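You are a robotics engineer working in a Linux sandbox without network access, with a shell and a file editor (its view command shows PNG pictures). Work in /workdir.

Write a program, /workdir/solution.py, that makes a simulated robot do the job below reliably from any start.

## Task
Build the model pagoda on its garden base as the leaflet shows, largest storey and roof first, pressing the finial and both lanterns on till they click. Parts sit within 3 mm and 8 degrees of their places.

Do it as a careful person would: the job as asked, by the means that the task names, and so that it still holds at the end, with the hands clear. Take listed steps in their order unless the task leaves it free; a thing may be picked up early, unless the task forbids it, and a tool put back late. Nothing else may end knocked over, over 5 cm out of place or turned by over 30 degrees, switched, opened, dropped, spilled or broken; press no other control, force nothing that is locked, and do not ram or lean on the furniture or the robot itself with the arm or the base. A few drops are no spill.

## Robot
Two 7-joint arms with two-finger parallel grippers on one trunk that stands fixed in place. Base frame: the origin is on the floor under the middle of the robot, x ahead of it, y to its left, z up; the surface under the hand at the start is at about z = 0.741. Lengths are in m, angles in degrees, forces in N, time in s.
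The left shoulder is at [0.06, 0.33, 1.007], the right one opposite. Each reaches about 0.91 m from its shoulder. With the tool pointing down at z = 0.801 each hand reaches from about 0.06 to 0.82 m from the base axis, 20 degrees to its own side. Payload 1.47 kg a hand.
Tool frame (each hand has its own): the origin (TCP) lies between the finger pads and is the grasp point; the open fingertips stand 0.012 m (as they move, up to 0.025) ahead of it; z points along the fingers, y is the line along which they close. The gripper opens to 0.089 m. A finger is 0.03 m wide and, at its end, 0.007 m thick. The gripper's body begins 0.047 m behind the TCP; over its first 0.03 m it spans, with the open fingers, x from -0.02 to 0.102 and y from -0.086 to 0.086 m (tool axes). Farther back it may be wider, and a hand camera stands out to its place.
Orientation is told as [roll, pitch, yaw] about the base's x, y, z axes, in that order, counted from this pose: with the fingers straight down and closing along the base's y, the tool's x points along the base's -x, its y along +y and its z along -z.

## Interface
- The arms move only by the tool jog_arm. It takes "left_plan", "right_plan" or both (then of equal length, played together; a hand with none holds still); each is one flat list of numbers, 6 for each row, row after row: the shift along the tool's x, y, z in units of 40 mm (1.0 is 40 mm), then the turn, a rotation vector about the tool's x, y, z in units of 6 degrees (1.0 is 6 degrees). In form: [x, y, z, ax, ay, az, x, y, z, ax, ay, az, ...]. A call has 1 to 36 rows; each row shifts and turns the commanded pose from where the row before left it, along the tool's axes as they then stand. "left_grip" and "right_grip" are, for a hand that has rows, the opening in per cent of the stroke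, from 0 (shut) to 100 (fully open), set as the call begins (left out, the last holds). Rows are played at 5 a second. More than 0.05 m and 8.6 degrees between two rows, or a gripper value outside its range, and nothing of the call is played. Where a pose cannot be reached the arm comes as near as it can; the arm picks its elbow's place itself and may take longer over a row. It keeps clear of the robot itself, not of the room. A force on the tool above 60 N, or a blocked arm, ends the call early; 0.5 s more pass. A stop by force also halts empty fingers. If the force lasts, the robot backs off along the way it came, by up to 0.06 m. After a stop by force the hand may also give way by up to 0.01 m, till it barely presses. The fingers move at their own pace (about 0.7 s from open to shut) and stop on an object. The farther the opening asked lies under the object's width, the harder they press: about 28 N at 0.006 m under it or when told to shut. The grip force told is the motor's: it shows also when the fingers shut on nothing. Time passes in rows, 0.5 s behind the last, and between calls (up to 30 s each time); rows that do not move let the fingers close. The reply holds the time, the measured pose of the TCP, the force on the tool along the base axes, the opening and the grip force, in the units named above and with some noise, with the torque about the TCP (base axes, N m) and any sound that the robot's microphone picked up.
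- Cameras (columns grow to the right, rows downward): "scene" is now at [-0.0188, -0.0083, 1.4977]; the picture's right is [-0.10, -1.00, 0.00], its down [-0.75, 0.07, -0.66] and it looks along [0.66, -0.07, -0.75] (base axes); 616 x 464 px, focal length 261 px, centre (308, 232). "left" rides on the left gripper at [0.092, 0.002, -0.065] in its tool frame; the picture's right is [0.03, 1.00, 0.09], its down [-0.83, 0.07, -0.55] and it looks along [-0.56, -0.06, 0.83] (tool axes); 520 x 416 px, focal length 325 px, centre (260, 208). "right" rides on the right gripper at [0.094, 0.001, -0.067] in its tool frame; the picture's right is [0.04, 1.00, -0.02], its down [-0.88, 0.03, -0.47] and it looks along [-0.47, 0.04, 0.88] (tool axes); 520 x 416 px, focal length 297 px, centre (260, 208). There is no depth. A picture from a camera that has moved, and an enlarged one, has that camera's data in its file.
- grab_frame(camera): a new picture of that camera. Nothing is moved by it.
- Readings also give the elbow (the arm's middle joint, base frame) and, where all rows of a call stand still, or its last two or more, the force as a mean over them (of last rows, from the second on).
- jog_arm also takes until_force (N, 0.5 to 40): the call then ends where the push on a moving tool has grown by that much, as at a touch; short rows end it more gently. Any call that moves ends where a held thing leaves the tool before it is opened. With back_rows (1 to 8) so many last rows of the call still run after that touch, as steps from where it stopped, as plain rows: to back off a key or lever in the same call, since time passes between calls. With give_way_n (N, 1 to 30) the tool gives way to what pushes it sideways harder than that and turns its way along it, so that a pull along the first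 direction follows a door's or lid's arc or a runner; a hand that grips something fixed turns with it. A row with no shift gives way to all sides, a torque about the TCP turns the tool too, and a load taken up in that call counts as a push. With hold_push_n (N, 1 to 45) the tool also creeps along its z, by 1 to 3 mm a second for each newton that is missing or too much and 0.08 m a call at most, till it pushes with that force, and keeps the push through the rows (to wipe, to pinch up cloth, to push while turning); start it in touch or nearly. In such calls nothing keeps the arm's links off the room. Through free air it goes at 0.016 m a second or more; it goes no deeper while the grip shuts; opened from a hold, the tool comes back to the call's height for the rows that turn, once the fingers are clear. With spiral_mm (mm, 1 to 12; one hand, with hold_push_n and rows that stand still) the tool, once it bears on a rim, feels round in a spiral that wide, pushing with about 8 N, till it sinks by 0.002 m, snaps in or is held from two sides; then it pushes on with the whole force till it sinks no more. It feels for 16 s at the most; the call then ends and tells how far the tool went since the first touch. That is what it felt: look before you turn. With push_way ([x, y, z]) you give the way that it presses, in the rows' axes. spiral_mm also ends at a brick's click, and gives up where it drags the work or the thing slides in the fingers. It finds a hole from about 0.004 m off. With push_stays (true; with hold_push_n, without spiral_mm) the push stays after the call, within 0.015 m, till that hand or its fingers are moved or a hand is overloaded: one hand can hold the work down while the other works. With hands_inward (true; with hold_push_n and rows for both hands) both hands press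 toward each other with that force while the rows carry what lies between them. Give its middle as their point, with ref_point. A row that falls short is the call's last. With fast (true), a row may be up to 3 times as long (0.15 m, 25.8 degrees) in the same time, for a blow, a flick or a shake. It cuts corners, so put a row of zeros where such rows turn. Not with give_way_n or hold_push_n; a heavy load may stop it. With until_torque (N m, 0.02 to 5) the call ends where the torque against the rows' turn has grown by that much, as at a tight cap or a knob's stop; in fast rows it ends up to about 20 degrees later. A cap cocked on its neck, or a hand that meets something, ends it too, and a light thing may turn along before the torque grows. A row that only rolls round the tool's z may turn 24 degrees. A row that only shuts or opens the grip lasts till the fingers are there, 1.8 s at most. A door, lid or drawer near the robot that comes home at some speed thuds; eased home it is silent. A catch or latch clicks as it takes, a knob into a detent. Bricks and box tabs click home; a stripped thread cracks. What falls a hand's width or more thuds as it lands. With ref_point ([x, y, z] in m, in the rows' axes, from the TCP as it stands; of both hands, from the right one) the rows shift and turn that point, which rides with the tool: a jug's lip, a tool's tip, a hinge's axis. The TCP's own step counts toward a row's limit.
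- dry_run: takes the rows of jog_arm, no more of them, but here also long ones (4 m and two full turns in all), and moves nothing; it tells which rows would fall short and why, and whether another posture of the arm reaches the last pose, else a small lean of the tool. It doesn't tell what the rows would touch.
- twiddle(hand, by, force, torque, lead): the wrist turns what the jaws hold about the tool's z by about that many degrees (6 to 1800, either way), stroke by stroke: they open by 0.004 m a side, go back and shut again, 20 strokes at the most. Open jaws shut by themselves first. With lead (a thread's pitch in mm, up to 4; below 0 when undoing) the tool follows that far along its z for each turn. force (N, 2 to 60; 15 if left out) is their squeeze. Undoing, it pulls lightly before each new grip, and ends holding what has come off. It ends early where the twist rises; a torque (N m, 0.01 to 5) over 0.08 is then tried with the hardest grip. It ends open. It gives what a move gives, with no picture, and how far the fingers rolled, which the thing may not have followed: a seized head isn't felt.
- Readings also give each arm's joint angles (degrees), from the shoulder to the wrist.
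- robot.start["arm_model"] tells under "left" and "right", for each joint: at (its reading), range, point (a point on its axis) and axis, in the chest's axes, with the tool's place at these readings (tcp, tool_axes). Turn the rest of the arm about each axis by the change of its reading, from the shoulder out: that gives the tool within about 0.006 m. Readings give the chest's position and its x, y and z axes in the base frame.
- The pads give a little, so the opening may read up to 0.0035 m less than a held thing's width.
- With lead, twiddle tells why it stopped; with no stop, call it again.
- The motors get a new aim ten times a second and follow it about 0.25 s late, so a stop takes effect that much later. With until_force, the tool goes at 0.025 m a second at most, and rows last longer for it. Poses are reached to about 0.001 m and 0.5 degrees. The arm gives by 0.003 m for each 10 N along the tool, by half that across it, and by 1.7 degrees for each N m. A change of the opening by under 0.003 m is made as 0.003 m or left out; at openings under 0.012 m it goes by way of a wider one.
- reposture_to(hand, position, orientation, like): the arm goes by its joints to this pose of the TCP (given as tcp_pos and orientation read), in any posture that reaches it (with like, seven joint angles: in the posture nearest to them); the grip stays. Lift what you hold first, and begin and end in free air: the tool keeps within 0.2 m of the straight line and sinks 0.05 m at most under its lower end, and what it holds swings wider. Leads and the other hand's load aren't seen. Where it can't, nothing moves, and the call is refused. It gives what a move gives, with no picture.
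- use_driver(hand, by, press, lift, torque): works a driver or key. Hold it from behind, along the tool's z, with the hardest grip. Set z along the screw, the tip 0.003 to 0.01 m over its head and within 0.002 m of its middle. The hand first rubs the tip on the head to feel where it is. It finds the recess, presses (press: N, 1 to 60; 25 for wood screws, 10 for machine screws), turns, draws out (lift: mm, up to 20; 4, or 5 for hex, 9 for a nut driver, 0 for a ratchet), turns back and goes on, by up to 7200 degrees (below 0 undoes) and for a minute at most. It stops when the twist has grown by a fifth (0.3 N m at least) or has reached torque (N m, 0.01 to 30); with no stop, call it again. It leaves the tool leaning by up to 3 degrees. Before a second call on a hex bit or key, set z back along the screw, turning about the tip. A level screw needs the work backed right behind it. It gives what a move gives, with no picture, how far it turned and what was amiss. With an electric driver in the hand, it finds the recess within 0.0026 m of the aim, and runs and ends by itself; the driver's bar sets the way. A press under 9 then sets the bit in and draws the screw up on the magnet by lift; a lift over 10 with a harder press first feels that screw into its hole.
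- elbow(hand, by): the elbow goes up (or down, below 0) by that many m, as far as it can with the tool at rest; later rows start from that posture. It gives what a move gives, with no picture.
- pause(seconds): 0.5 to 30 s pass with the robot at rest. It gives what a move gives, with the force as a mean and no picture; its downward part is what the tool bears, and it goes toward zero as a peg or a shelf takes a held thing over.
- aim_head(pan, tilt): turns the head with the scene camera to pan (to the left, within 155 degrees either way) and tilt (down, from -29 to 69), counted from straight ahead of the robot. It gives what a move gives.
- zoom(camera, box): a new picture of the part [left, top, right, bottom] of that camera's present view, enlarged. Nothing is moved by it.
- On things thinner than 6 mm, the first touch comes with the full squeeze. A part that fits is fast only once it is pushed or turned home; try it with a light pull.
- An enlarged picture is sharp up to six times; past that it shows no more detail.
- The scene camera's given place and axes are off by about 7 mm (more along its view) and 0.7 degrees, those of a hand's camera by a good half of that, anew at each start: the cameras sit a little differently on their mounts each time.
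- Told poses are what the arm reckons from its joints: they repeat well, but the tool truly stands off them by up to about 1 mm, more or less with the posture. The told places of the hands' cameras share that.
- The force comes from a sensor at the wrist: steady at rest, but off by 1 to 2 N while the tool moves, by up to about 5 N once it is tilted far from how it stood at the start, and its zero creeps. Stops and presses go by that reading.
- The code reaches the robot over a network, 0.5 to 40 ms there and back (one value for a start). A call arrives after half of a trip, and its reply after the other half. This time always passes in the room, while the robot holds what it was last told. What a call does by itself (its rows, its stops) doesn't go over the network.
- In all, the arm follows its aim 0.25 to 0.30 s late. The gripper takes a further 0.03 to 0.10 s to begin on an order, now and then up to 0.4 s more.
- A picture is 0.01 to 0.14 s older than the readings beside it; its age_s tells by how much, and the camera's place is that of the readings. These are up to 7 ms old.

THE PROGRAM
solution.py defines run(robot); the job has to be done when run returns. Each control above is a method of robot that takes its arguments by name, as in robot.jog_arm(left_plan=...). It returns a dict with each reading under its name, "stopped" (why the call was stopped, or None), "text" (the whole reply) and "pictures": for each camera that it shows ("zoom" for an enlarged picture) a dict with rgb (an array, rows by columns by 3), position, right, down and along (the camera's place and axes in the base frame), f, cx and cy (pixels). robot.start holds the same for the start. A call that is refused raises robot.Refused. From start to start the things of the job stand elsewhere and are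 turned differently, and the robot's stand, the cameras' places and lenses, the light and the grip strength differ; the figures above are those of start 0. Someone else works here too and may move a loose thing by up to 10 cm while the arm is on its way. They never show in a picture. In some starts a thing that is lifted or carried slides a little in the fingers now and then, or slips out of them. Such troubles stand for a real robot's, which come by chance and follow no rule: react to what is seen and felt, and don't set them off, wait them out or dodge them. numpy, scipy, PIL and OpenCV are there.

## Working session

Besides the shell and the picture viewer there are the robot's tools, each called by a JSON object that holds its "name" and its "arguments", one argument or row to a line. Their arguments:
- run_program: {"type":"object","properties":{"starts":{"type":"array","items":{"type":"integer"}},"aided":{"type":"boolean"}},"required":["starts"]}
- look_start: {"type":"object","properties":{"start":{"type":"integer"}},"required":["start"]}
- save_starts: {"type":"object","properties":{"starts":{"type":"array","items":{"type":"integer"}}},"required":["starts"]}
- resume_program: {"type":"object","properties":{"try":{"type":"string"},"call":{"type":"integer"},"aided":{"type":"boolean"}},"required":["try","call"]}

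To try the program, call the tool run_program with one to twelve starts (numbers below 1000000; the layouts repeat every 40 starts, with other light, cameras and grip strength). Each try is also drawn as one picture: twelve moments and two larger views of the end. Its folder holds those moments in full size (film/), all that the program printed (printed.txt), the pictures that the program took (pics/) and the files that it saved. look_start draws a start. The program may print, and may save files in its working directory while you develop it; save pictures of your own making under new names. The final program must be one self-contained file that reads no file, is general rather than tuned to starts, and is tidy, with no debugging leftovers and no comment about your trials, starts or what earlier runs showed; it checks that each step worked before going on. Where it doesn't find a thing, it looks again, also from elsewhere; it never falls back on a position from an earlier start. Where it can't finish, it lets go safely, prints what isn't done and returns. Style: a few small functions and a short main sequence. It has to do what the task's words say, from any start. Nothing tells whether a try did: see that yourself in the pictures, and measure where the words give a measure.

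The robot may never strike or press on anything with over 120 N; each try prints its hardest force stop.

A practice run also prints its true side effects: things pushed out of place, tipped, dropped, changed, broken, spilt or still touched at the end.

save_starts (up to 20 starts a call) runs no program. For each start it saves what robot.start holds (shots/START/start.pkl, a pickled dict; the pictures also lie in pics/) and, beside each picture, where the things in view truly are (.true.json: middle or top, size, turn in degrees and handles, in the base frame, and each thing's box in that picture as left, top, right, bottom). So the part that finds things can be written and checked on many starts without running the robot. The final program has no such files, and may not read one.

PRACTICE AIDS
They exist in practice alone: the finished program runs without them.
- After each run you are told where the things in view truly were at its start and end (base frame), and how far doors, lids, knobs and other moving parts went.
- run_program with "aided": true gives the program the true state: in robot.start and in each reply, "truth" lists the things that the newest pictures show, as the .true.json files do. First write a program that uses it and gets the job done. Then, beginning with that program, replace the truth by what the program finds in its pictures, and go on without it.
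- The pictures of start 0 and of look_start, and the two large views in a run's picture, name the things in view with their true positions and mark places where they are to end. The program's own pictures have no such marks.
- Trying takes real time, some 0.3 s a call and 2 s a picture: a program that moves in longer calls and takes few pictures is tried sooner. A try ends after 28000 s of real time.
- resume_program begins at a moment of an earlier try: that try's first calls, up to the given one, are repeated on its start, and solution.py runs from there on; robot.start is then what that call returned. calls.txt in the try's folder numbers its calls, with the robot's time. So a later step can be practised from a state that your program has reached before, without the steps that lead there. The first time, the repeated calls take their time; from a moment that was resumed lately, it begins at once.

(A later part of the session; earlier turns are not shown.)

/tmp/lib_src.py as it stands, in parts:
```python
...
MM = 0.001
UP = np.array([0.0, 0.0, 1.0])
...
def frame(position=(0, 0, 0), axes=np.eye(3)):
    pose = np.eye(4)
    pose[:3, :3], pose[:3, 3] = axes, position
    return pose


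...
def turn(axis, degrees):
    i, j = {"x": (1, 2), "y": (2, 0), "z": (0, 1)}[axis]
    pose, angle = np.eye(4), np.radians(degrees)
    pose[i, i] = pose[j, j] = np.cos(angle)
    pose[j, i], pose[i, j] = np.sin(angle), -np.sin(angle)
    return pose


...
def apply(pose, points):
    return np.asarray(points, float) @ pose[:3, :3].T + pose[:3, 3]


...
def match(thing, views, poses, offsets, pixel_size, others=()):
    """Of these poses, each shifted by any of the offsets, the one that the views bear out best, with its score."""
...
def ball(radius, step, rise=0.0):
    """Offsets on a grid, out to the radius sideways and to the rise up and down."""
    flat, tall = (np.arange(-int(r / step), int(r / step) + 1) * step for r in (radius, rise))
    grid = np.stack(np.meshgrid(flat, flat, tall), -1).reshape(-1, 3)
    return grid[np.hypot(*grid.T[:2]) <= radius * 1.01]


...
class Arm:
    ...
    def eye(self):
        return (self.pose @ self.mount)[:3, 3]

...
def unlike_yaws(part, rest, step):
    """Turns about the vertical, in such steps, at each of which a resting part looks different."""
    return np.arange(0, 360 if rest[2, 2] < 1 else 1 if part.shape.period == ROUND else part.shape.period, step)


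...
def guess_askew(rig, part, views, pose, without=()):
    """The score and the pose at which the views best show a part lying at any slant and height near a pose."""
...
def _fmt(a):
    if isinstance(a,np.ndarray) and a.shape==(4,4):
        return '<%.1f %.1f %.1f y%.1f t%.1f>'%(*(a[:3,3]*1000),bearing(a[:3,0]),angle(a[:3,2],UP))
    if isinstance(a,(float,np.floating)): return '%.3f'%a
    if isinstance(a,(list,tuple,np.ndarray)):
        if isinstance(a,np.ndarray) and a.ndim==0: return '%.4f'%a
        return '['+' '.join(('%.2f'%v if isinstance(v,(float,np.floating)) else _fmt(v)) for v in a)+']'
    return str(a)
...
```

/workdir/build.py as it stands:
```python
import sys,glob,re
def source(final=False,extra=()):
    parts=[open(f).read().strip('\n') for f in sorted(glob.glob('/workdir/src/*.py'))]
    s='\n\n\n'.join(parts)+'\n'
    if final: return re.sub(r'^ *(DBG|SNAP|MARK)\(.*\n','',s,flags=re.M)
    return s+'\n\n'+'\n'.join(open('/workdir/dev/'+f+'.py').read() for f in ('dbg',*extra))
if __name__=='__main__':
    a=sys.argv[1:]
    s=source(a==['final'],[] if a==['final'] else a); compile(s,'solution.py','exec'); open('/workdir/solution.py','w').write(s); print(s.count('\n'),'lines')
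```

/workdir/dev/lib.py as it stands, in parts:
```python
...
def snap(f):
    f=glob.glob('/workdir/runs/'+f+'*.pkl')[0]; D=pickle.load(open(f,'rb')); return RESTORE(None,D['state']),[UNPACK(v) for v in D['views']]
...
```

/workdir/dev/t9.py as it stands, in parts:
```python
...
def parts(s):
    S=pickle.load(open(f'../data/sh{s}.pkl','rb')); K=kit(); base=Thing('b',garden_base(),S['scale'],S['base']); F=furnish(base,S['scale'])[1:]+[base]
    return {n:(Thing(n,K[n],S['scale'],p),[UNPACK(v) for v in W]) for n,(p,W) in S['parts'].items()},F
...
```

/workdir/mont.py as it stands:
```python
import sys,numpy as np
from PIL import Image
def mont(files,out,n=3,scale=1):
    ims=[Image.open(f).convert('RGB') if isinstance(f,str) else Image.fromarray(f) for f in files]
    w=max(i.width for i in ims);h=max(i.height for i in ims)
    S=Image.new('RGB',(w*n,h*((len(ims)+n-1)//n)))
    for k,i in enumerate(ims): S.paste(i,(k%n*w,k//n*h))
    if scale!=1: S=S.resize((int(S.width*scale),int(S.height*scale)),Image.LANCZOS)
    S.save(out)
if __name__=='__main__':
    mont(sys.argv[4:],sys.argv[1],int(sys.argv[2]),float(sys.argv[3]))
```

View /workdir/pics/m1.png

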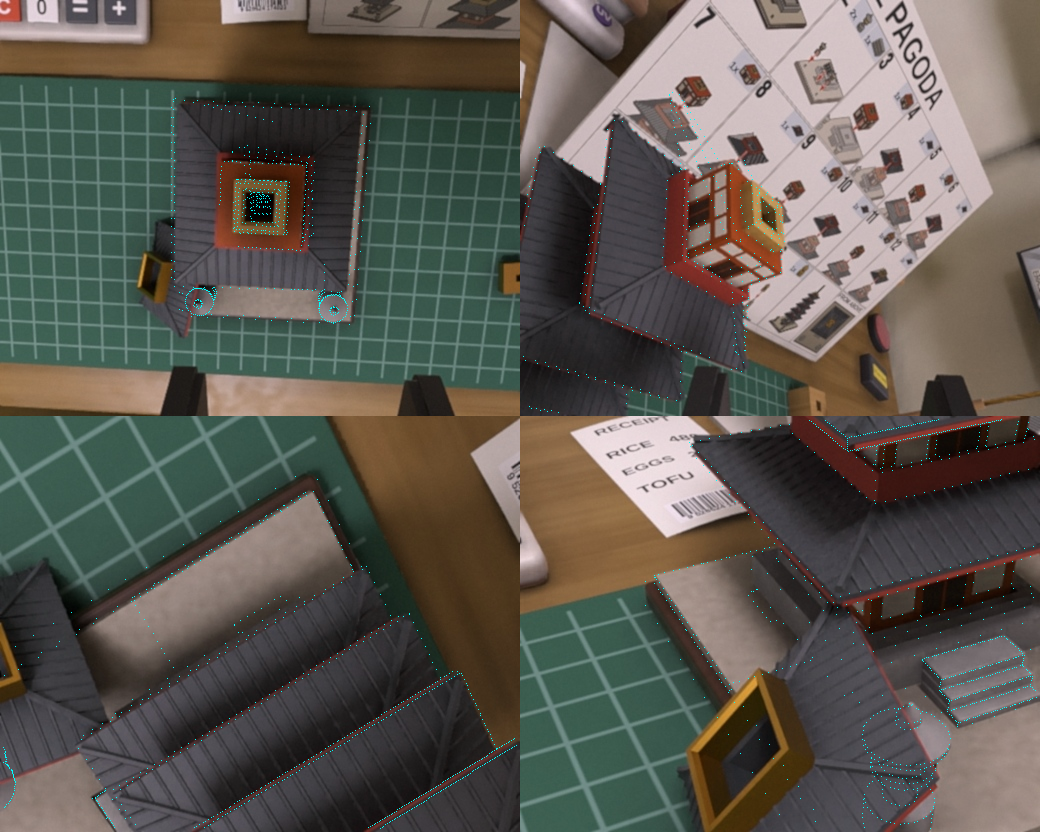

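View /workdir/pics/m.png

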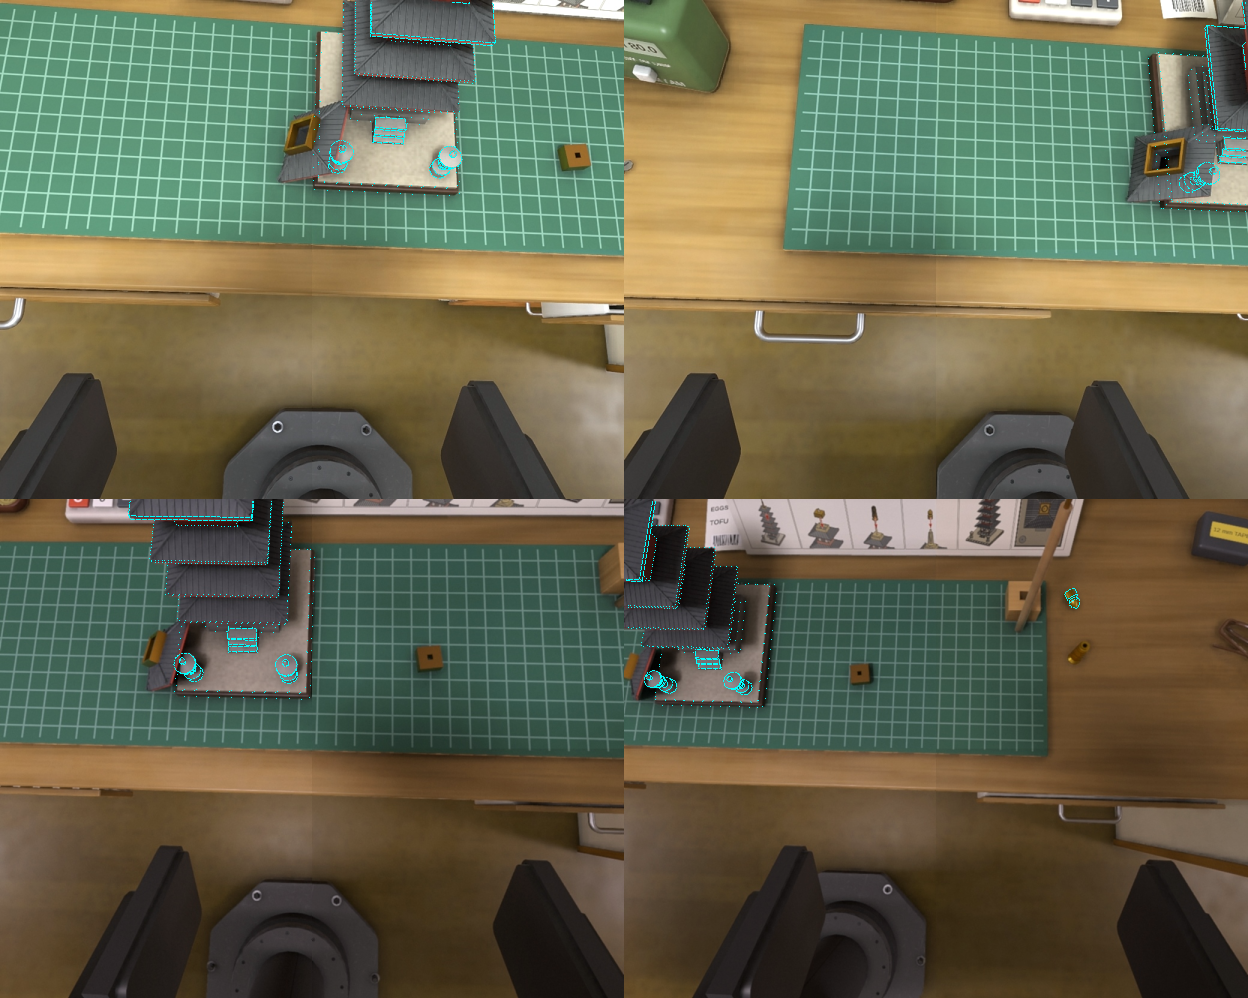

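```bash
cd /workdir && cat src/c_vmatch.py && sed -n 60,187p src/c_vision.py && sed -n 230,300p runs/045_start47/dbg.txt | cut -c1-130 | head -70
```

```text
# ---------------------------------------------------------------- recognising things

# Colours against the plinth's grey: log red/green, log blue/green, log brightness, then the spread of each.
PALETTE = {
    "orange": (0.7, -0.25, -0.38, 0.15, 0.36, 0.5), "red": (0.7, -0.1, -0.55, 0.17, 0.25, 0.5),
    "gold": (0.26, -1.0, -0.5, 0.17, 0.36, 0.65), "wood": (0.26, -0.4, -0.15, 0.1, 0.16, 0.45),
    "stone": (0, -0.01, -0.2, 0.08, 0.08, 0.55), "slate": (-0.03, 0.05, -0.75, 0.07, 0.07, 0.3),
    "gravel": (0.03, -0.07, 0.12, 0.1, 0.1, 0.4), "white": (0.07, -0.1, -0.45, 0.14, 0.1, 0.5)}
WAYS = 8


def greenish(rgb):
    return (rgb[..., 1] > 1.15 * rgb[..., 0] + 5) & (rgb[..., 1] > 0.9 * rgb[..., 2])


def hues(view, rgb):
    red, green, blue = np.moveaxis(np.log(rgb / view.white + 0.05).astype(np.float32), -1, 0)
    return np.stack([red - green, np.maximum(blue - green, -1.1), (red + green) / 2], -1)


def likeness(view, rgb, colours):
    """How well each pixel suits each of the colours (0 to 1)."""
    palette = np.float32([PALETTE[colour] for colour in colours])
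    return 1 / (1 + ((((hues(view, rgb)[..., None, :] - palette[:, :3]) / palette[:, 3:]) ** 2).sum(-1) / 5) ** 2)


def edge_strengths(image):
    """Per pixel: how clear an edge runs there in each direction (0 to 1)."""
    dx, dy = (np.atleast_3d(cv2.Sobel(image, -1, k, 1 - k, scale=1 / 8)) for k in (1, 0))
    xx, xy, yy = ((a * b).sum(2, keepdims=True) for a, b in ((dx, dx), (dx, dy), (dy, dy)))
    cos, sin = (f(np.arange(WAYS, dtype=np.float32) * np.pi / WAYS) for f in (np.cos, np.sin))
    slope = xx * cos ** 2 + 2 * xy * cos * sin + yy * sin ** 2
    return slope / (slope + 14 + 10 * (xx + yy - slope))


def evidence(view, colours, main):
    """Per pixel: edges, of the picture or of its patches of the main colour; then the likeness to each colour."""
    tints = likeness(view, view.rgb, colours)
    patches = cv2.morphologyEx(tints[..., colours.index(main)], cv2.MORPH_CLOSE, np.ones((5, 5)))
    edges = np.maximum(edge_strengths(view.tones), edge_strengths(cv2.GaussianBlur(patches ** 2 * 45, (0, 0), 1.0)))
    return np.concatenate([edges, tints], 2)


def template(view, thing, covers, colours):
    """Where in the view's evidence to look up the thing: its edges (kinds 0 to 3, by direction), its colours (4),
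    and its main colour round about it (5)."""
    pixels, normals = across(view, thing.pose, *outline(view, thing, covers, 150))
    ways = np.round(np.arctan2(normals[:, 1], normals[:, 0]) / np.pi * WAYS) % WAYS
    corners = view.project(thing.points())
    grid = np.stack(np.meshgrid(*np.linspace(corners.min(0) - 4, corners.max(0) + 4, 12).T), -1).reshape(-1, 2)
    grid = grid[view.inside(grid)]
    faces = first_hit(apply(inverse(view.pose), np.concatenate([thing.faces(), covers])),
                      np.c_[(grid - view.centre) / view.f, np.ones(len(grid))])[1]
    names = np.r_[thing.mesh.colours, ["any"] * len(covers) + [thing.shape.colour]][faces]
    spots = np.c_[grid, WAYS + np.searchsorted(colours, names), 4 + (faces < 0)]
    return np.r_[np.c_[pixels, ways, ways // 2], spots[names != "any"]]


def match(thing, views, poses, offsets, pixel_size, others=()):
    """Of these poses, each shifted by any of the offsets, the one that the views bear out best, with its score."""
    centre, colours = apply(poses[0], thing.middle), sorted(set(thing.mesh.colours) - {"any"})
    half = int(1.5 * (thing.radius + np.linalg.norm(offsets, axis=1).max()) / pixel_size) + 8
    strides = np.array([1, 2 * half + 1]) * (WAYS + len(colours))
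    sums, counts = np.zeros((len(poses), 6, len(offsets))), np.zeros((len(poses), 6, 1))
    for view in views:
        if view.inside(view.project(apply(poses[0], thing.mesh.points))).mean() > 0.15:
            crop = view.crop(centre, pixel_size, half)
            table = evidence(crop, colours, thing.shape.colour).ravel()
            covers = covers_of(crop, thing.at(poses[0]), others)
            moves, back = np.unique(np.round(crop.project(centre + offsets) - half) @ strides, return_inverse=True)
            for k, pose in enumerate(poses):
                spots = template(crop, thing.at(pose), covers, colours)
                spots = spots[view.inside((spots[:, :2] - crop.centre) * view.f / crop.f + view.centre)]
                places = (np.round(spots[:, :2]) @ strides + spots[:, 2])[:, None] + moves
                kinds = np.float32(spots[:, 3] == np.arange(6)[:, None])
                sums[k] += (kinds @ table.take(places.astype(int), mode="clip"))[:, back]
                counts[k] += kinds.sum(1, keepdims=True)
    shares, weights = (sums + 0.6) / (counts + 4), np.sqrt(counts[:, :4] + 4)
    edges = np.exp((np.log(shares[:, :4]) * weights).sum(1) / weights.sum(1))
    scores = edges * np.sqrt(shares[:, 4] * (1 - 0.95 * shares[:, 5] ** 2))
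    k, j = np.unravel_index(scores.argmax(), scores.shape)
    MARK(edges[k, j], shares[k, 4, j], shares[k, 5, j])
    return scores[k, j], frame(offsets[j]) @ poses[k]


def certainty(thing, views, others=()):
    return match(thing, views, [thing.pose], np.zeros((1, 3)), min(0.65 * MM, thing.radius / 30), others)[0]


def ball(radius, step, rise=0.0):
    """Offsets on a grid, out to the radius sideways and to the rise up and down."""
    flat, tall = (np.arange(-int(r / step), int(r / step) + 1) * step for r in (radius, rise))
    grid = np.stack(np.meshgrid(flat, flat, tall), -1).reshape(-1, 3)
    return grid[np.hypot(*grid.T[:2]) <= radius * 1.01]


def about(thing, motion):
    """The thing's pose after a turn about its centre, in the base frame's axes."""
    return frame(thing.centre()) @ motion @ frame(-thing.centre()) @ thing.pose
        ray, face = np.nonzero(within)
        face = near[face]
        hits = offsets[face] / np.minimum((normals[face] * rays[ray]).sum(1), -1e-15)
        order = np.argsort(-hits)
        depth[ray[order]], index[ray[order]] = hits[order], face[order]
    return depth, index


def seen_from(view, points, quads, slack):
    """Which of the points (base frame) no quadrilateral hides."""
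    to_camera = inverse(view.pose)
    p = apply(to_camera, points)
    return first_hit(apply(to_camera, quads), p / np.maximum(p[:, 2:], 1e-3))[0] > p[:, 2] - slack


def outline(view, thing, covers=(), count=400):
    """Points on the edges that the view shows of a thing, and the edges' directions, in the thing's frame."""
    mesh, points = thing.mesh, thing.points()
    eye = apply(inverse(thing.pose), view.pose[:3, 3])
    a, b = ((mesh.normals * (eye - mesh.points[mesh.faces[:, 0]])).sum(1) > 0)[mesh.sides.T]
    edges = mesh.edges[(a != b) | ((mesh.sharp | mesh.border) & a)]
    ends = view.project(points)[edges]
    run = np.r_[0, np.cumsum(np.minimum(np.linalg.norm(ends[:, 1] - ends[:, 0], axis=1), 2000) + 1e-9)]
    spacing = max(2.0, run[-1] / count / 10)
    stops = np.arange(0.7, run[-1], spacing)
    k = np.searchsorted(run, stops) - 1
    begin, end = mesh.points[edges[k].T]
    spots = begin + (end - begin) * ((stops - run[k]) / (run[k + 1] - run[k]))[:, None]
    placed = apply(thing.pose, spots)
    pixels = view.project(placed)
    keep = view.inside(pixels)
    strides = np.linalg.norm(pixels - np.roll(pixels, 1, 0), axis=1).clip(0, spacing) * keep
    keep &= np.diff(np.cumsum(strides) // max(1.9, strides.sum() / count), prepend=0) > 0
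    for quads, slack in ((points[mesh.faces], 0.4 * MM), (covers, 1.0 * MM)):
        if len(quads):
            keep[keep] = seen_from(view, placed[keep], quads, slack)
    return spots[keep], unit(end - begin)[keep]


def across(view, pose, points, tangents):
    """Pixels of edge points, and the directions across the edges in the picture."""
    pixels = view.project(apply(pose, points))
    along = unit(view.project(apply(pose, points + tangents * 1e-4)) - pixels)
    return pixels, along[:, ::-1] * (1, -1)


def edge_offsets(view, pixels, normals, reach):
    """How far along each normal an edge lies that agrees with the others (pixels), and how clear it is (0 to 1)."""
    steps = np.arange(-int(reach) - 3, int(reach) + 4)
    sideways = normals[:, ::-1] * (1, -1)
    grid = (pixels[:, None, None] + steps[:, None, None] * normals[:, None, None]
            + np.array([-3, -1.5, 0, 1.5, 3])[:, None] * sideways[:, None, None])
    tones = sample(view.tones, grid)
    slope = np.linalg.norm((tones[:, 2:] - tones[:, :-2]).mean(2), axis=2) / 2
    skew = np.linalg.norm(tones[:, 1:-1, 3] - tones[:, 1:-1, 1], axis=2) / 3
    before, here, after = slope[:, :-2], slope[:, 1:-1], slope[:, 2:]
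    clear = here ** 2 / (here ** 2 + 9 + 6 * skew[:, 1:-1] ** 2) * ((here >= before) & (here > after))
    places = steps[2:-2] + np.clip(0.5 * (after - before) / np.maximum(2 * here - before - after, 1e-6), -1, 1)
    rows, shifts = np.arange(len(pixels)), ball(reach, max(1, reach / 10))[:, :2]
    votes = cv2.GaussianBlur(clear, (5, 1), 1)[rows, np.round(shifts @ normals.T).astype(int) - steps[2]].sum(1)
    common = normals @ shifts[(votes * np.exp(-0.15 * (shifts ** 2).sum(1) / reach ** 2)).argmax()]
    best = (clear * here ** 0.4 / (1 + ((places - common[:, None]) / (1 + 0.3 * reach)) ** 2) ** 2).argmax(1)
    return places[rows, best], clear[rows, best]


class Sighting:
    """The picture's edges that lie nearest to a thing's outline."""

    def __init__(self, view, thing, others, reach):
        self.view, self.thing = view, thing
        self.points, tangents = outline(view, thing, covers_of(view, thing, others))
        pixels, self.normals = across(view, thing.pose, self.points, tangents)
        self.sizes = view.pixel_size(apply(thing.pose, self.points))
        self.reach, offsets, self.clear = 2.0, np.zeros(0), np.zeros(0)
        if len(pixels):
            self.reach = max(2.0, reach / np.median(self.sizes))
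            offsets, self.clear = edge_offsets(view, pixels, self.normals, self.reach)
        self.found = pixels + self.normals * offsets[:, None]
        self.weights = self.clear / (0.16 + (0.1 * MM / self.sizes) ** 2) * 30 / (30 + len(pixels))

    def misses(self):
        return ((self.view.project(apply(self.thing.pose, self.points)) - self.found) * self.normals).sum(1)


def covers_of(view, thing, others):
    """The faces, of the robot and of other things, that lie near the line of sight to a thing."""
    eye, centre = view.pose[:3, 3], thing.centre()
    near = [other.faces() for other in others if other.mesh is not thing.mesh and other.pose is not None
            and np.linalg.norm(np.cross(other.centre() - eye, unit(centre - eye))) < other.radius + thing.radius]
    return np.concatenate([view.covers] + near)


def adjust(arrange, x, spreads, sightings, tolerance=0.3):
    """One robust least-squares step; arrange(x) puts things and cameras in place, x is 0 within its spreads."""
    def misses(values):
        arrange(values)
        return np.concatenate([sighting.misses() for sighting in sightings])

    now, step, eye = misses(x), np.zeros(len(x)), np.eye(len(x))
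    slopes = np.array([(misses(x + row * spreads * 1e-3) - now) * 1e3 for row in eye])
    weights = np.concatenate([sighting.weights for sighting in sightings])
    widths = np.concatenate([np.full(len(s.points), s.reach * tolerance) for s in sightings])
    for k in range(6):
        trusted = slopes * weights / (1 + ((now + step @ slopes) / widths / (2 if k < 2 else 1)) ** 2) ** 2
        step = -np.linalg.solve(trusted @ slopes.T + eye, trusted @ now + x / spreads)
    arrange(x + step * spreads)
    return x + step * spreads


def fit(freedoms, views, others=()):
    """Moves things onto their edges in the views; each has a pivot and six spreads (mm, degrees) about it.
    The views may shift a little too, and are returned so."""
    things, views = [thing for thing, _, _ in freedoms], [copy.copy(view) for view in views if view.tones.size]
    poses, eyes = [thing.pose for thing in things], [view.pose for view in views]
    spreads = np.concatenate([np.r_[np.multiply(s[:3], MM), np.radians(s[3:])] for _, _, s in freedoms]
                             + [np.full(3 * len(views), 0.5 * MM)])

    def arrange(x):
        for (thing, pivot, _), pose, motion in zip(freedoms, poses, x[:6 * len(things)].reshape(-1, 6)):
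            thing.pose = pivot @ twist(motion) @ np.linalg.solve(pivot, pose)
        for view, eye, offset in zip(views, eyes, x[6 * len(things):].reshape(-1, 3)):
            view.pose = frame(offset) @ eye

    x = np.zeros(len(spreads))
    for reach in (3, 3, 2, 1.5, 1, 0.7, 0.5):
        x = adjust(arrange, x, spreads, [Sighting(view, thing, [*things, *others], reach * MM)
                                         for view in views for thing in things])
    return views
1870 TROUBLE dropped
1885   askew [[0.21 <642.8 -39.4 947.9 y85.4 t0.5>] [0.15 <636.0 -73.0 781.8 y88.1 t179.0>] [0.23 <642.5 -32.7 933.1 y77.7 t39.4>]
1885 inspect roof 5 0.231 <642.5 -32.7 933.1 y77.7 t39.4>
1909   seek [642.46 -37.67 750.20] [roof 5 <602.0 -41.8 782.9 y57.3 t180.0>] [0.08]
1910   seek [572.52 53.85 750.21] [roof 5 <582.2 33.9 769.9 y175.5 t180.0>] [0.20]
1911   seek [782.06 509.11 750.37] [roof 5 <772.1 521.0 770.4 y94.0 t176.6>] [0.08]
1913   seek [609.80 42.96 750.22] [roof 5 <582.2 34.0 769.9 y175.5 t180.0>] [0.20]
1913   seek [587.26 558.20 750.34] [roof 5 <608.3 540.5 750.2 y0.1 t1.9>] [0.07]
1914   seek [478.81 530.44 750.31] [roof 5 <459.1 530.2 770.1 y18.8 t178.2>] [0.05]
1915   seek [762.58 542.71 750.37] [roof 5 <772.3 521.7 770.1 y92.9 t178.1>] [0.08]
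1916   seek [743.56 504.05 750.36] [roof 5 <772.1 521.2 770.5 y2.6 t178.6>] [0.08]
1917 survey [roof 5] missing [roof 5]
1947   seek [642.46 -37.67 750.20] [roof 5 <610.8 -40.3 794.2 y111.6 t180.0>] [0.10]
1950   seek [572.37 51.85 750.21] [roof 5 <580.5 34.6 769.2 y177.1 t180.0>] [0.23]
1954   seek [612.10 46.79 750.22] [roof 5 <580.1 37.3 768.2 y-97.2 t179.9>] [0.22]
1955   seek [782.22 511.11 750.37] [roof 5 <772.0 521.8 770.0 y91.4 t178.5>] [0.08]
1956   seek [587.26 558.20 750.34] [roof 5 <608.2 540.3 751.2 y0.4 t7.4>] [0.08]
1957   seek [478.81 530.44 750.31] [roof 5 <458.5 532.9 766.9 y106.8 t177.7>] [0.04]
1959   seek [762.74 544.70 750.37] [roof 5 <783.9 528.9 750.2 y-7.9 t7.4>] [0.07]
1962   seek [706.14 565.10 750.36] [roof 5 <690.8 526.1 763.5 y179.4 t178.0>] [0.06]
1965   seek [544.37 -90.42 750.17] [roof 5 <569.8 -74.2 781.9 y175.6 t180.0>] [0.16]
1967   seek [546.22 -66.49 750.18] [roof 5 <568.6 -74.4 782.0 y85.5 t180.0>] [0.16]
1970   seek [548.06 -42.56 750.18] [roof 5 <569.1 -74.9 782.7 y175.5 t180.0>] [0.16]
1973   seek [549.90 -18.63 750.19] [roof 5 <572.4 -24.4 782.9 y85.6 t180.0>] [0.20]
1975   seek [551.74 5.30 750.19] [roof 5 <571.5 -24.7 782.7 y175.5 t179.9>] [0.20]
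1981   seek [553.58 29.23 750.20] [roof 5 <573.0 -3.6 782.7 y-98.8 t180.0>] [0.14]
1986   seek [568.30 -92.26 750.17] [roof 5 <569.5 -74.5 782.2 y85.6 t180.0>] [0.16]
1990   seek [570.14 -68.33 750.18] [roof 5 <568.5 -74.4 782.1 y85.5 t180.0>] [0.16]
1993   seek [571.99 -44.40 750.19] [roof 5 <566.6 -74.2 782.3 y85.4 t179.9>] [0.15]
1996   seek [573.83 -20.47 750.19] [roof 5 <571.4 -2.6 782.8 y-99.0 t180.0>] [0.14]
2002   seek [575.67 3.46 750.20] [roof 5 <572.1 -24.0 782.9 y-4.5 t180.0>] [0.20]
2009   seek [577.51 27.39 750.21] [roof 5 <573.0 -4.3 782.6 y-98.1 t180.0>] [0.19]
2013   seek [592.23 -94.10 750.18] [roof 5 <565.5 -73.8 782.9 y175.6 t180.0>] [0.15]
2016   seek [594.07 -70.17 750.19] [roof 5 <567.1 -74.3 782.1 y85.5 t180.0>] [0.15]
2019   seek [595.91 -46.24 750.19] [roof 5 <565.8 -74.2 782.2 y175.4 t179.9>] [0.15]
2022   seek [597.76 -22.31 750.20] [roof 5 <635.6 -21.2 793.9 y85.5 t180.0>] [0.20]
2024   seek [599.60 1.62 750.20] [roof 5 <640.3 -2.6 794.2 y-8.0 t179.9>] [0.16]
2028   seek [601.44 25.55 750.21] [roof 5 <572.4 -2.3 782.7 y-99.1 t180.0>] [0.14]
2031   seek [616.16 -95.94 750.18] [roof 5 <607.6 -72.4 781.8 y-6.1 t179.9>] [0.19]
2033   seek [618.00 -72.01 750.19] [roof 5 <628.2 -56.8 793.8 y-94.1 t179.9>] [0.16]
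2036   seek [619.84 -48.08 750.20] [roof 5 <633.2 -74.8 781.6 y-94.8 t179.8>] [0.20]
2040   seek [621.69 -24.15 750.20] [roof 5 <629.9 -31.3 794.0 y175.8 t180.0>] [0.20]
2044   seek [623.53 -0.22 750.21] [roof 5 <631.4 -27.2 794.2 y175.7 t179.9>] [0.21]
2047   seek [625.37 23.71 750.22] [roof 5 <637.2 -2.1 795.4 y-4.4 t179.9>] [0.24]
2049   seek [640.09 -97.78 750.19] [roof 5 <628.6 -58.0 793.6 y178.0 t180.0>] [0.14]
2052   seek [641.93 -73.85 750.20] [roof 5 <606.5 -77.1 784.1 y175.6 t179.9>] [0.17]
2054   seek [643.77 -49.92 750.20] [roof 5 <648.8 -79.1 783.6 y86.0 t179.9>] [0.17]
2059   seek [645.61 -25.99 750.21] [roof 5 <642.1 4.3 781.9 y175.5 t179.9>] [0.24]
2062   seek [647.46 -2.07 750.21] [roof 5 <643.3 5.6 783.5 y-7.5 t179.9>] [0.20]
2064   seek [649.30 21.86 750.22] [roof 5 <634.8 -12.7 793.1 y85.4 t179.9>] [0.18]
2067   seek [664.02 -99.62 750.19] [roof 5 <650.1 -80.2 783.4 y175.8 t180.0>] [0.16]
2070   seek [665.86 -75.69 750.20] [roof 5 <649.3 -78.9 784.1 y85.9 t179.9>] [0.16]
2073   seek [667.70 -51.76 750.21] [roof 5 <649.4 -79.3 783.8 y-94.0 t179.9>] [0.17]
2075   seek [669.54 -27.84 750.21] [roof 5 <636.0 -2.9 796.3 y175.7 t179.9>] [0.17]
2077   seek [671.38 -3.91 750.22] [roof 5 <643.5 4.6 781.3 y-6.2 t179.9>] [0.23]
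2079   seek [673.23 20.02 750.22] [roof 5 <642.3 4.6 781.7 y85.6 t179.9>] [0.22]
2083   seek [687.95 -101.46 750.20] [roof 5 <650.7 -80.7 782.5 y-4.3 t180.0>] [0.17]
2086   seek [689.79 -77.54 750.20] [roof 5 <650.7 -80.7 782.5 y-4.3 t180.0>] [0.17]
2089   seek [691.63 -53.61 750.21] [roof 5 <659.4 -76.5 782.4 y-4.4 t180.0>] [0.12]
2091   seek [693.47 -29.68 750.22] [roof 5 <665.1 -36.2 794.0 y-94.1 t180.0>] [0.06]
2095   seek [695.31 -5.75 750.22] [roof 5 <657.1 3.2 782.8 y-94.5 t179.9>] [0.20]
2100   seek [697.16 18.18 750.23] [roof 5 <658.3 4.5 782.2 y86.7 t179.9>] [0.20]
2108   askew roof 5 0.291 <664.4 -8.4 764.4 y-4.8 t178.7>
2118   askew roof 5 0.313 <663.9 -8.4 757.8 y176.8 t165.4>
2125   askew roof 5 0.100 <591.0 25.0 742.7 y177.9 t166.3>
2129   askew roof 5 0.247 <661.2 -0.1 763.4 y5.0 t159.6>
2133   askew roof 5 0.130 <584.7 26.2 750.9 y-94.6 t178.7>
2137   askew roof 5 0.325 <664.7 -8.5 763.6 y85.3 t179.4>
2137 survey [roof 5] missing []
2169   askew [[0.39 <664.5 -9.6 763.5 y85.7 t179.8>] [0.28 <641.1 0.1 779.5 y85.2 t178.1>] [0.08 <670.2 -7.6 742.3 y96.4 t149.8>] 
```

```bash
cd /workdir && cat src/b_shapes.py | sed -n 1,176p
```

```text
# ---------------------------------------------------------------- the kit (mm at nominal size, from each foot up)

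ROUND = 30


def leaning(*degrees):
    return tuple(turn("y", lean) for lean in degrees)


@dataclass
class Shape:
    pieces: list
    boxes: list
    colour: str = "any"
    period: int = 360           # it looks the same after a turn by so many degrees
    bands: tuple = ()           # where it can be gripped: (width, length, lowest, highest[, frame])
    seat: float = 0.0           # the height at which it bears the next part
    entry: float = 0.0          # how far above the seat that part first meets it
    rests: tuple = leaning(0)   # the attitudes in which it can rest
    hole: float = 0.0           # half the width of a hole in its underside that takes a finger's corner


def tiers(*steps):
    """Stacked square boxes, each given by its half width and its top."""
    return [box(half, half, (low, high)) for (half, high), (_, low) in zip(steps, ((0, 0),) + steps)]


def storey(half, height):
    top = height + 5.85
    walls = lathe([(5.25, 0), (half - 0.8, 0), (half, 0.8), (half, height), (9.35, height), (9.35, top - 1.2),
                   (8.15, top), (6.45, top), (5.25, top - 1.2), (5.25, 0)], ["orange"] * 4 + ["wood"] * 4 + ["any"])
    columns, rows = ((-0.843, -0.414), (-0.3, 0.3), (0.414, 0.843)), ((0.752, 0.928), (0.194, 0.667), (0.119, 0.66))
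    panels = [(*columns[k], *rows[0], "white") for k in range(3)] + [(*columns[k], *rows[1], "white") for k in (0, 2)]
    painted = [patch(apply(turn("z", side), np.array([(1, a, c), (1, b, c), (1, b, d), (1, a, d)])
                           * (half + 0.08, half, height)), colour)
               for a, b, c, d, colour in panels + [(*columns[1], *rows[2], "any")] for side in range(0, 360, 90)]
    return Shape([walls, *painted], tiers((half, height), (9.35, top)), "orange", 90,
                 ((2 * half, 2 * half, 0, height),), height, 5.9, leaning(0, 90, 180))


def roof(eave, held, colour):
    rim, inner = held + 3.5, held + 0.45
    profile = [(9.7, 0), (eave - 0.3, 0), (eave, 3.2), (rim, 11.7), (rim, 20.15), (inner + 1.2, 20.15), (inner, 18.9),
               (inner, 11.5), (9.7, 11.5), (9.7, 0)]
    colours = ["stone", "any", "slate"] + [colour] * 4 + ["slate", "any"]
    return Shape([lathe(profile, colours)], tiers((eave, 8), ((eave + rim) / 2, 11.2), (rim, 20.15)), "slate", 90,
                 ((2 * rim, 2 * rim, 11.7, 20.15),), 11.5, 8.65, leaning(0, 180), hole=9.7)


def stair():
    side = [(10.56, 0.8), (-10.56, 0.8), (-10.56, 5.7), (-5.25, 5.7), (-5.25, 9.6), (0, 9.6), (0, 13.4), (10.56, 13.4)]
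    steps = ([(x, y, z) for x, z in side for y in (-14.4, 14.4)],
             [[i + 1, i, (i + 2) % 16, (i + 3) % 16] for i in range(0, 16, 2)], ["stone"] * 8, False)
    flanks = [patch([(a, 14.4 * s, 0), (b, 14.4 * s, 0), (b, 14.4 * s, z), (a, 14.4 * s, z)][::-s], "stone", True)
              for s in (-1, 1) for (a, z), (b, _) in zip(side[2::2], side[3::2])]
    return Shape([steps, *flanks], [box(10.6, 14.4, (0, 13.4))], "stone", 360,
                 ((28.8, 16, 0, 11), (21.1, 28, 1, 5.7, turn("z", 90))),
                 rests=(*leaning(0, 90, 180, 216), turn("x", 90), turn("x", -90)))


def lantern():
    profile = [(3.1, 0), (8.65, 0), (8.65, 7.7), (4.3, 9.6), (4.3, 16.3), (7.7, 18.25), (7.7, 20.2), (5.8, 20.2),
               (5.8, 26.85), (10.1, 26.85), (10.1, 28.35), (2.9, 32.65), (2.9, 34.55), (0.55, 37.5), (0, 37.5)]
    return Shape([lathe(profile, ["stone"] * 7 + ["any"] + ["stone"] * 6, 20)], tiers((9.2, 31), (3, 37.5)),
                 "stone", ROUND, ((20.2, 0, 26, 29), (17.3, 0, 0, 7.7)), rests=leaning(0, 86))


def block():
    profile = [(4, 0), (10.75, 0), (11.52, 0.8), (11.52, 11.55), (2.8, 11.55), (2.8, 1.1), (4, 0)]
    return Shape([lathe(profile, "gold")], tiers((11.52, 11.55)), "gold", 90, ((23.05, 23, 0, 11.5),), 11.55,
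                 rests=leaning(0, 90))


def ringed_spire():
    profile = [(2.8, 0), (8.65, 0), (8.65, 1.9), (4.5, 5.75), (4.5, 8), (7.85, 8), (7.85, 9.45), (6.3, 34.9),
               (6.3, 36.3), (4.5, 36.3), (4.5, 38.4), (2.8, 38.4), (2.8, 0)]
    colours = ["gold"] * 5 + ["any", "gold", "any"] + ["gold"] * 3 + ["any"]
    return Shape([lathe(profile, colours, 20)], tiers((8.65, 5), (7.4, 30), (6.2, 36.3), (4.5, 38.4)), "gold", ROUND,
                 ((14.4, 0, 8, 36),), 38.4, rests=leaning(0, 94))


def finial():
    profile = [(2.8, 0), (6.7, 0), (6.7, 8.65), (3.85, 10.55), (6.5, 14.4), (5.75, 18.25), (3.2, 21.2), (0.6, 24), (0, 24)]
    return Shape([lathe(profile, "gold", 20)], tiers((6.7, 20), (4, 24)), "gold", ROUND, ((13.4, 0, 0, 8.65),), rests=leaning(0, 92))


def pillar():
    profile = [(0, 0), (3.6, 0), (4.8, 1.5), (4.8, 202.8), (2.4, 202.8), (2.4, 262.4), (1.1, 263.9), (0, 263.9)]
    return Shape([lathe(profile, ["wood"] * 4 + ["gold"] * 3, 20)], tiers((4.8, 202.8), (2.4, 263.9)), "gold", ROUND,
                 ((4.8, 0, 225, 262),), rests=leaning(0, 90))


def holder():
    return Shape([lathe([(19, 0), (19, 28), (5.6, 28), (5.6, 0)], "wood")], [box(20, 22, (0, 28))], "wood", 90)


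def garden_base():
    rounding = [(67.3 + 1.9 * np.cos(a), 8.3 + 1.9 * np.sin(a)) for a in np.radians([0, 30, 60, 90])]
    ground = lathe([(69.2, 1.5), *rounding, (65.25, 10.2), (65.25, 13.44), (0, 13.44)], ["any"] * 6 + ["gravel"],
                   at=(-21.1, 0), stretch=12.45)
    plinth = lathe([(36.46, 13.44), (36.46, 24.96), (29.76, 24.96), (29.76, 28.85), (26.5, 28.85), (25.45, 27.85),
                    (25.45, 24.96), (6.5, 24.96), (5.24, 23.75), (5.24, 13.44)], ["stone"] * 8 + ["any"])
    pegs = [lathe([(2.82, 13.44), (2.82, 18.25), (1.8, 19.2), (0, 19.2)], "any", 16, (-81.5, y)) for y in (-48, 48)]
    recess = patch([(-58.65, -14.9, 13.5), (-35, -14.9, 13.5), (-35, 14.9, 13.5), (-58.65, 14.9, 13.5)], "any")
    boxes = [box((-102.5, 60.3), 69, (0, 13.44)), box(36.5, 36.5, (0, 25)), box(30, 30, (0, 28.9)),
             box((-85, -78), (45, 51), (0, 19.2)), box((-85, -78), (-51, -45), (0, 19.2))]
    return Shape([ground, plinth, *pegs, recess], boxes, "gravel", 360, (), 24.96, 3.9)


def cutting_mat():
    top = patch([(-114, -421, 0), (114, -421, 0), (114, 421, 0), (-114, 421, 0)], "any")
    return Shape([top], [box(114.5, 424, (-50, 0))])


def leaflet():
    sheet = patch(apply(turn("y", 30), [(0, -210, 0), (0, -210, 297), (0, 210, 297), (0, 210, 0)]), "gravel")
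    return Shape([sheet], [turn("y", 29.5) @ box((1.5, 150), 213, (-20, 305))], "gravel")


def surroundings():
    """The desk and room for its other things, counted from the garden base."""
    boxes = [box((-200, 460), 900, (-700, -7)), box((-460, -200), 900, (-700, -35)),
             box((100, 190), (-60, 900), (-7, 22)), box((190, 460), 900, (-7, 150)), box((390, 460), 900, (0, 900)),
             box((-45, 90), (475, 900), (-7, 80)), box((-30, 80), (500, 900), (-7, 115)),
             box((-140, 190), (-900, -550), (-7, 40)),
             box((-460, 460), (-900, -780), (-700, 900)), box((-200, 460), (-900, -630), (220, 900))]
    return Shape([patch([(-200, -900, -7), (460, -900, -7), (460, 900, -7), (-200, 900, -7)], "any")], boxes)


def unexplored():
    """Room for the loose parts and the leaflet while nothing has been found."""
    return np.array([box(200, 550, (0, 55)), box((-10, 90), (-440, -330), (0, 290)),
                     shift(0.1) @ turn("y", 28) @ box((0, 150), (-510, -10), (0, 310))])


def kit():
    """The parts in the leaflet's order."""
    halves, heights = (24.96, 22.56, 20.16, 17.76, 15.36, 11.52), (32.64, 25.92, 25.92, 25.92, 25.92)
    shapes = {"left lantern": lantern(), "right lantern": lantern(), "stair": stair()}
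    for k in range(5):
        shapes[f"storey {k + 1}"] = storey(halves[k], heights[k])
        shapes[f"roof {k + 1}"] = roof(49.9 - 3.84 * k, halves[k + 1], "red" if k < 4 else "gold")
    return {**shapes, "pillar": pillar(), "spire block": block(), "ringed spire": ringed_spire(), "finial": finial()}


class Thing:
    """A shape at its true size, and where it is."""

    def __init__(self, name, shape, scale=1.0, pose=None):
        self.name, self.shape, self.pose, self.mm = name, shape, pose, scale * MM
        self.mesh = Mesh(shape.pieces, self.mm)
        self.boxes = np.diag([scale, scale, scale, 1]) @ np.array(shape.boxes)
        self.middle = (self.mesh.low + self.mesh.high) / 2
        self.radius = np.linalg.norm(self.mesh.points - self.middle, axis=1).max()
        self.long = bool(self.mesh.high[2] > 10 * self.mesh.high[1])

    def centre(self):
        return apply(self.pose, self.middle)

    def points(self):
        return apply(self.pose, self.mesh.points)

    def faces(self):
        return self.points()[self.mesh.faces]

    def top(self):
        return apply(self.pose, UP * self.mesh.high)

    def handle(self):
        """Centre and radius of the thing, or of its upper end if it is long."""
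        return (self.top() - 0.035 * self.pose[:3, 2], 0.04) if self.long else (self.centre(), self.radius)

    def at(self, pose):
        twin = copy.copy(self)
        twin.pose = pose
        return twin
```

```bash
cd /workdir/dev && cat > t47.py <<'E'
from lib import *
from lib import _fmt
def guess_tumbled(rig, part, views, centre, without=()):
    size = min(part.radius / 14, 4*MM)
    others = [thing for thing in rig.things if thing not in without]
    rough = []
    for tilt in range(10, 180, 20):
        count = int(18 * np.sin(np.radians(tilt))) + 1
        poses = [frame(centre) @ turn("z", heading) @ turn("y", tilt) @ turn("z", spin) @ frame(-part.middle)
                 for heading in np.arange(count) * 360 / count for spin in unlike_yaws(part, np.eye(4), 18)]
        rough.append(match(part, views, poses, ball(0.6 * part.radius, size, 0.35 * part.radius), size, others))
    print([_fmt(r) for r in rough], time.time()-t)
    R=[guess_askew(rig, part, views, pose, without) for _, pose in sorted(rough, key=first)[-3:]]
    print([(_fmt(r),np.round(apply(r[1],part.middle)*1000)) for r in R], time.time()-t)
rig,V=snap('045_start47/s073'); V+=snap('045_start47/s074')[1]
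part=rig.parts[12]; part.pose=None; print(part.radius)
t=time.time()
guess_tumbled(rig,part,V,np.array([.572,.052,.750])+UP*part.radius*0.5,[part])
E
python3 t47.py
```

```text
0.04811640834958624
['[0.28 <585.7 36.6 757.5 y90.0 t10.0>]', '[0.31 <581.5 33.4 769.0 y80.0 t30.0>]', '[0.44 <577.2 34.4 778.1 y77.1 t50.0>]', '[0.35 <574.8 30.0 777.6 y63.5 t70.0>]', '[0.29 <576.5 18.4 774.1 y75.8 t90.0>]', '[0.29 <578.0 33.4 787.7 y74.1 t110.0>]', '[0.38 <580.5 42.1 783.8 y77.1 t130.0>]', '[0.34 <584.8 32.2 768.8 y-14.3 t150.0>]', '[0.28 <580.6 31.4 773.4 y180.0 t170.0>]'] 7.068912029266357
[('[0.53 <580.1 35.7 773.7 y74.2 t49.0>]', array([582.,  43., 780.])), ('[0.31 <580.1 38.7 776.7 y74.4 t132.0>]', array([578.,  32., 770.])), ('[0.53 <580.1 35.7 773.6 y74.2 t49.0>]', array([582.,  43., 780.]))] 15.51174783706665
```

```bash
cd /workdir && grep -n "TROUBLE\|ENDED" runs/045_start74/dbg.txt | cut -c1-120 | head -12; n=$(grep -n "forced drop" runs/045_start74/dbg.txt | cut -d: -f1); sed -n "$n,+330p" runs/045_start74/dbg.txt | grep -v "seek\|presence\|via\|trial" | cut -c1-170 | head -100
```

```text
219:1668 TROUBLE the storey 3 is no longer where it was
258:1921 TROUBLE forced drop <666.8 57.9 929.4 y95.3 t0.3>
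262:1926 TROUBLE dropped
307:2225 TROUBLE the storey 4 did not stay where it was put
321:2309 TROUBLE the roof 3 is no longer in its place
340:2390 TROUBLE the storey 3 is no longer in its place
417:2909 TROUBLE the roof 2 is no longer in its place
559:3505 TROUBLE the storey 2 is no longer in its place
700:4618 TROUBLE the storey 2 is no longer where it was
712:4645 TROUBLE the storey 2 is no longer where it was
724:4671 TROUBLE the storey 2 is no longer where it was
784:5031 TROUBLE the fingers do not hold the storey 2 as they should
1921 TROUBLE forced drop <666.8 57.9 929.4 y95.3 t0.3>
1923    !! 826 jog_arm [[heard thud]] None
1923    ~~ 826 jog_arm pagoda storey [ 1. -8.  0.] 1
1923 mishap dropped 29.100 <667.1 56.5 929.1 y95.3 t0.2>
1926 TROUBLE dropped
1966 survey [storey 4] missing []
1980 gone storey 5
1987 inspect storey 4 0.572 <674.3 52.6 781.1 y-166.3 t90.0>
2011 survey [storey 5] missing []
2024 inspect storey 4 0.523 <674.4 52.8 780.8 y176.7 t89.8>
2029   base 0.421 [0.01 -0.20 0.00 -0.00 -0.00 -0.07]
2032   plan storey 4 inf [inf inf] [0.66 1.43]
2084   rescue [3.72 inf inf]
2084 move storey 4 left 3.723 tool <-17.2 25.1 21.9 y78.2 t119.7> to <545.8 444.6 766.9 y-84.2 t90.0>
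2108   hover 0.556 <674.2 52.6 780.5 y175.8 t89.9> <639.8 32.8 847.0 y-85.6 t144.5>
2112   down [0.17 -0.11 -1.00 -1.47 -2.05 1.46]
2115   gripped 41.342 41.300 21.9000 [0.00 0.40 0.80]
2126    ~~ 926 jog_arm pagoda roof [-1.  9. 12.] 1
2126   tight route 0.750
2161 inspect storey 4 0.589 <546.2 444.6 767.2 y-83.8 t90.0>
2165   plan storey 4 2.901 [1.61 inf] [0.66 1.43]
2165 move storey 4 left 2.901 tool <-0.0 11.6 41.3 y90.0 t150.0> to <686.3 116.9 894.9 y5.3 t0.0>
2175   hover 0.515 <545.8 444.7 767.3 y-83.8 t90.0> <505.3 440.1 835.6 y6.6 t120.1>
2179   down [-0.45 -0.04 0.25 -0.17 -1.09 -0.89]
2183   gripped 36.139 36.000 21.3000 [-0.20 0.00 0.70]
2209   watch 0.527 off [0.18 1.48 24.81 -0.34 -0.22 -0.47] moved [0.92 -0.04 -0.69 0.21 -0.30 0.56] support [0.06 0.06 0.06 0.10]  
2215   watch 0.539 off [0.58 0.87 4.83 0.36 0.15 0.31] moved [0.58 0.79 0.07 -0.23 0.20 -0.26] support [0.06 0.06 0.04 0.11]  
2219   lower False [-0.58 -0.30] -0.783 [0.20 0.00 1.40]
2221    ~~ 976 jog_arm pagoda roof [-1.  4. -3.] pagoda storey [ 1.  3. -1.] pagoda roof [0. 5. 0.] 3
2222    ~~ 978 grab_frame pagoda storey [-1.  5.  0.] 1
2225   watch 0.083 off [0.65 -0.28 1.24 -3.00 -0.17 -0.03] moved [1.06 0.93 1.22 -2.82 -0.58 0.16] support [0.06 0.06 0.06 0.06 0.13]  
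2225 TROUBLE the storey 4 did not stay where it was put
2242   askew [[0.17 <688.3 116.8 893.8 y6.1 t2.7>] [0.08 <685.8 105.5 792.3 y-21.0 t90.0>] [0.16 <689.1 91.8 908.0 y-0.6 t46.1>] [0.08 <681.9 96.9 801.9 y-107.8 t131.1>]]
2242 inspect storey 4 0.167 <688.3 116.8 893.8 y6.1 t2.7>
2273 survey [storey 4] missing []
2288 inspect storey 4 0.654 <640.7 -5.9 749.2 y-4.6 t0.2>
2294   base 0.378 [-0.11 -0.14 0.00 -0.00 -0.00 -0.12]
2309   askew [[0.14 <684.7 118.9 884.2 y95.5 t1.9>] [0.08 <692.0 100.0 793.4 y-157.3 t178.6>] [0.15 <688.5 122.5 920.4 y106.7 t40.0>] [0.15 <667.5 107.3 776.9 y172.8 t161
2309 inspect roof 3 0.153 <667.5 107.3 776.9 y172.8 t161.8>
2309 TROUBLE the roof 3 is no longer in its place
2344 survey [roof 3] missing []
2362   askew [[0.29 <666.3 292.1 769.1 y-175.0 t179.9>] [0.30 <666.1 292.4 769.0 y-175.0 t179.0>] [0.28 <670.5 290.4 778.8 y-177.1 t164.2>] [0.25 <670.2 299.8 784.6 y-177
2362 inspect roof 3 0.297 <666.1 292.4 769.0 y-175.0 t179.0>
2368   base 0.376 [0.03 -0.17 -0.00 -0.00 -0.00 -0.10]
2390   askew [[0.21 <687.7 117.4 854.9 y6.7 t0.7>] [0.06 <679.8 103.5 794.8 y-169.1 t90.0>] [0.16 <675.5 117.8 864.4 y4.7 t27.1>] [0.05 <669.3 83.8 794.0 y-7.0 t106.2>]]
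2390 inspect storey 3 0.212 <687.7 117.4 854.9 y6.7 t0.7>
2390 TROUBLE the storey 3 is no longer in its place
2430 survey [storey 3] missing [storey 3]
2810   askew storey 3 0.222 <674.0 201.4 803.7 y-175.3 t177.9>
2815   askew storey 3 0.211 <676.9 198.0 798.1 y-175.9 t175.1>
2820   askew storey 3 0.405 <671.6 270.5 802.4 y-175.8 t153.7>
2828   askew storey 3 0.227 <674.3 201.2 803.9 y96.3 t178.3>
2835   askew storey 3 0.371 <676.2 192.2 796.8 y-84.9 t102.6>
2843   askew storey 3 0.197 <655.6 194.9 791.8 y-82.9 t89.5>
2843 survey [storey 3] missing []
2877 inspect storey 3 0.535 <671.6 271.4 802.0 y-175.9 t153.3>
2883   base 0.374 [-0.12 -0.15 0.00 -0.00 -0.00 -0.10]
2891 gone storey 3
2909   askew [[0.12 <686.5 117.8 845.7 y5.9 t0.4>] [0.26 <660.8 131.5 792.2 y4.6 t177.2>] [0.14 <671.6 147.5 861.3 y13.9 t38.0>] [0.13 <682.2 111.2 745.8 y-33.8 t154.7>]]
2909 inspect roof 2 0.256 <660.8 131.5 792.2 y4.6 t177.2>
2909 TROUBLE the roof 2 is no longer in its place
2971 survey [roof 2 storey 3] missing [roof 2 storey 3]
3228   askew roof 2 0.159 <672.8 290.0 752.0 y95.9 t160.6>
3233   askew roof 2 0.145 <832.9 276.9 736.5 y4.7 t152.0>
3236   askew roof 2 0.289 <668.8 289.3 765.6 y-173.7 t169.0>
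3242   askew roof 2 0.311 <697.8 97.9 763.8 y95.9 t179.5>
3249   askew roof 2 0.322 <695.5 97.8 762.9 y-83.8 t172.3>
3254   askew roof 2 0.073 <638.9 101.0 751.0 y-176.6 t153.9>
3429   askew storey 3 0.223 <677.5 199.9 798.3 y-86.3 t170.7>
3432   askew storey 3 0.377 <676.1 192.3 797.1 y-83.8 t102.6>
3434   askew storey 3 0.377 <676.1 192.3 797.1 y-84.0 t102.6>
3437   askew storey 3 0.375 <676.1 192.3 797.1 y-83.8 t102.6>
3440   askew storey 3 0.185 <686.3 204.2 783.8 y8.3 t156.5>
3442   askew storey 3 0.399 <671.7 270.5 802.3 y94.3 t153.6>
3442 survey [roof 2 storey 3] missing []
3479   askew [[0.42 <698.1 97.8 768.6 y-84.4 t177.3>] [0.33 <686.1 96.6 792.0 y-86.3 t175.4>] [0.06 <694.5 99.7 727.1 y-103.0 t148.3>] [0.22 <688.3 96.3 751.2 y-84.5 t167
3479 inspect roof 2 0.420 <698.1 97.8 768.6 y-84.4 t177.3>
3486   base 0.287 [-0.09 3.36 0.00 -0.00 -0.00 -0.13]
3493 gone storey 3
3505   askew [[0.17 <687.8 118.4 816.5 y96.2 t3.0>] [0.15 <668.8 105.0 801.3 y67.3 t87.9>] [0.10 <681.4 109.3 831.7 y98.6 t16.8>] [0.13 <682.2 92.1 822.4 y-160.4 t94.5>]]
3505 inspect storey 2 0.173 <687.8 118.4 816.5 y96.2 t3.0>
3505 TROUBLE the storey 2 is no longer in its place
3557 survey [storey 2 storey 3] missing [storey 2 storey 3]
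```

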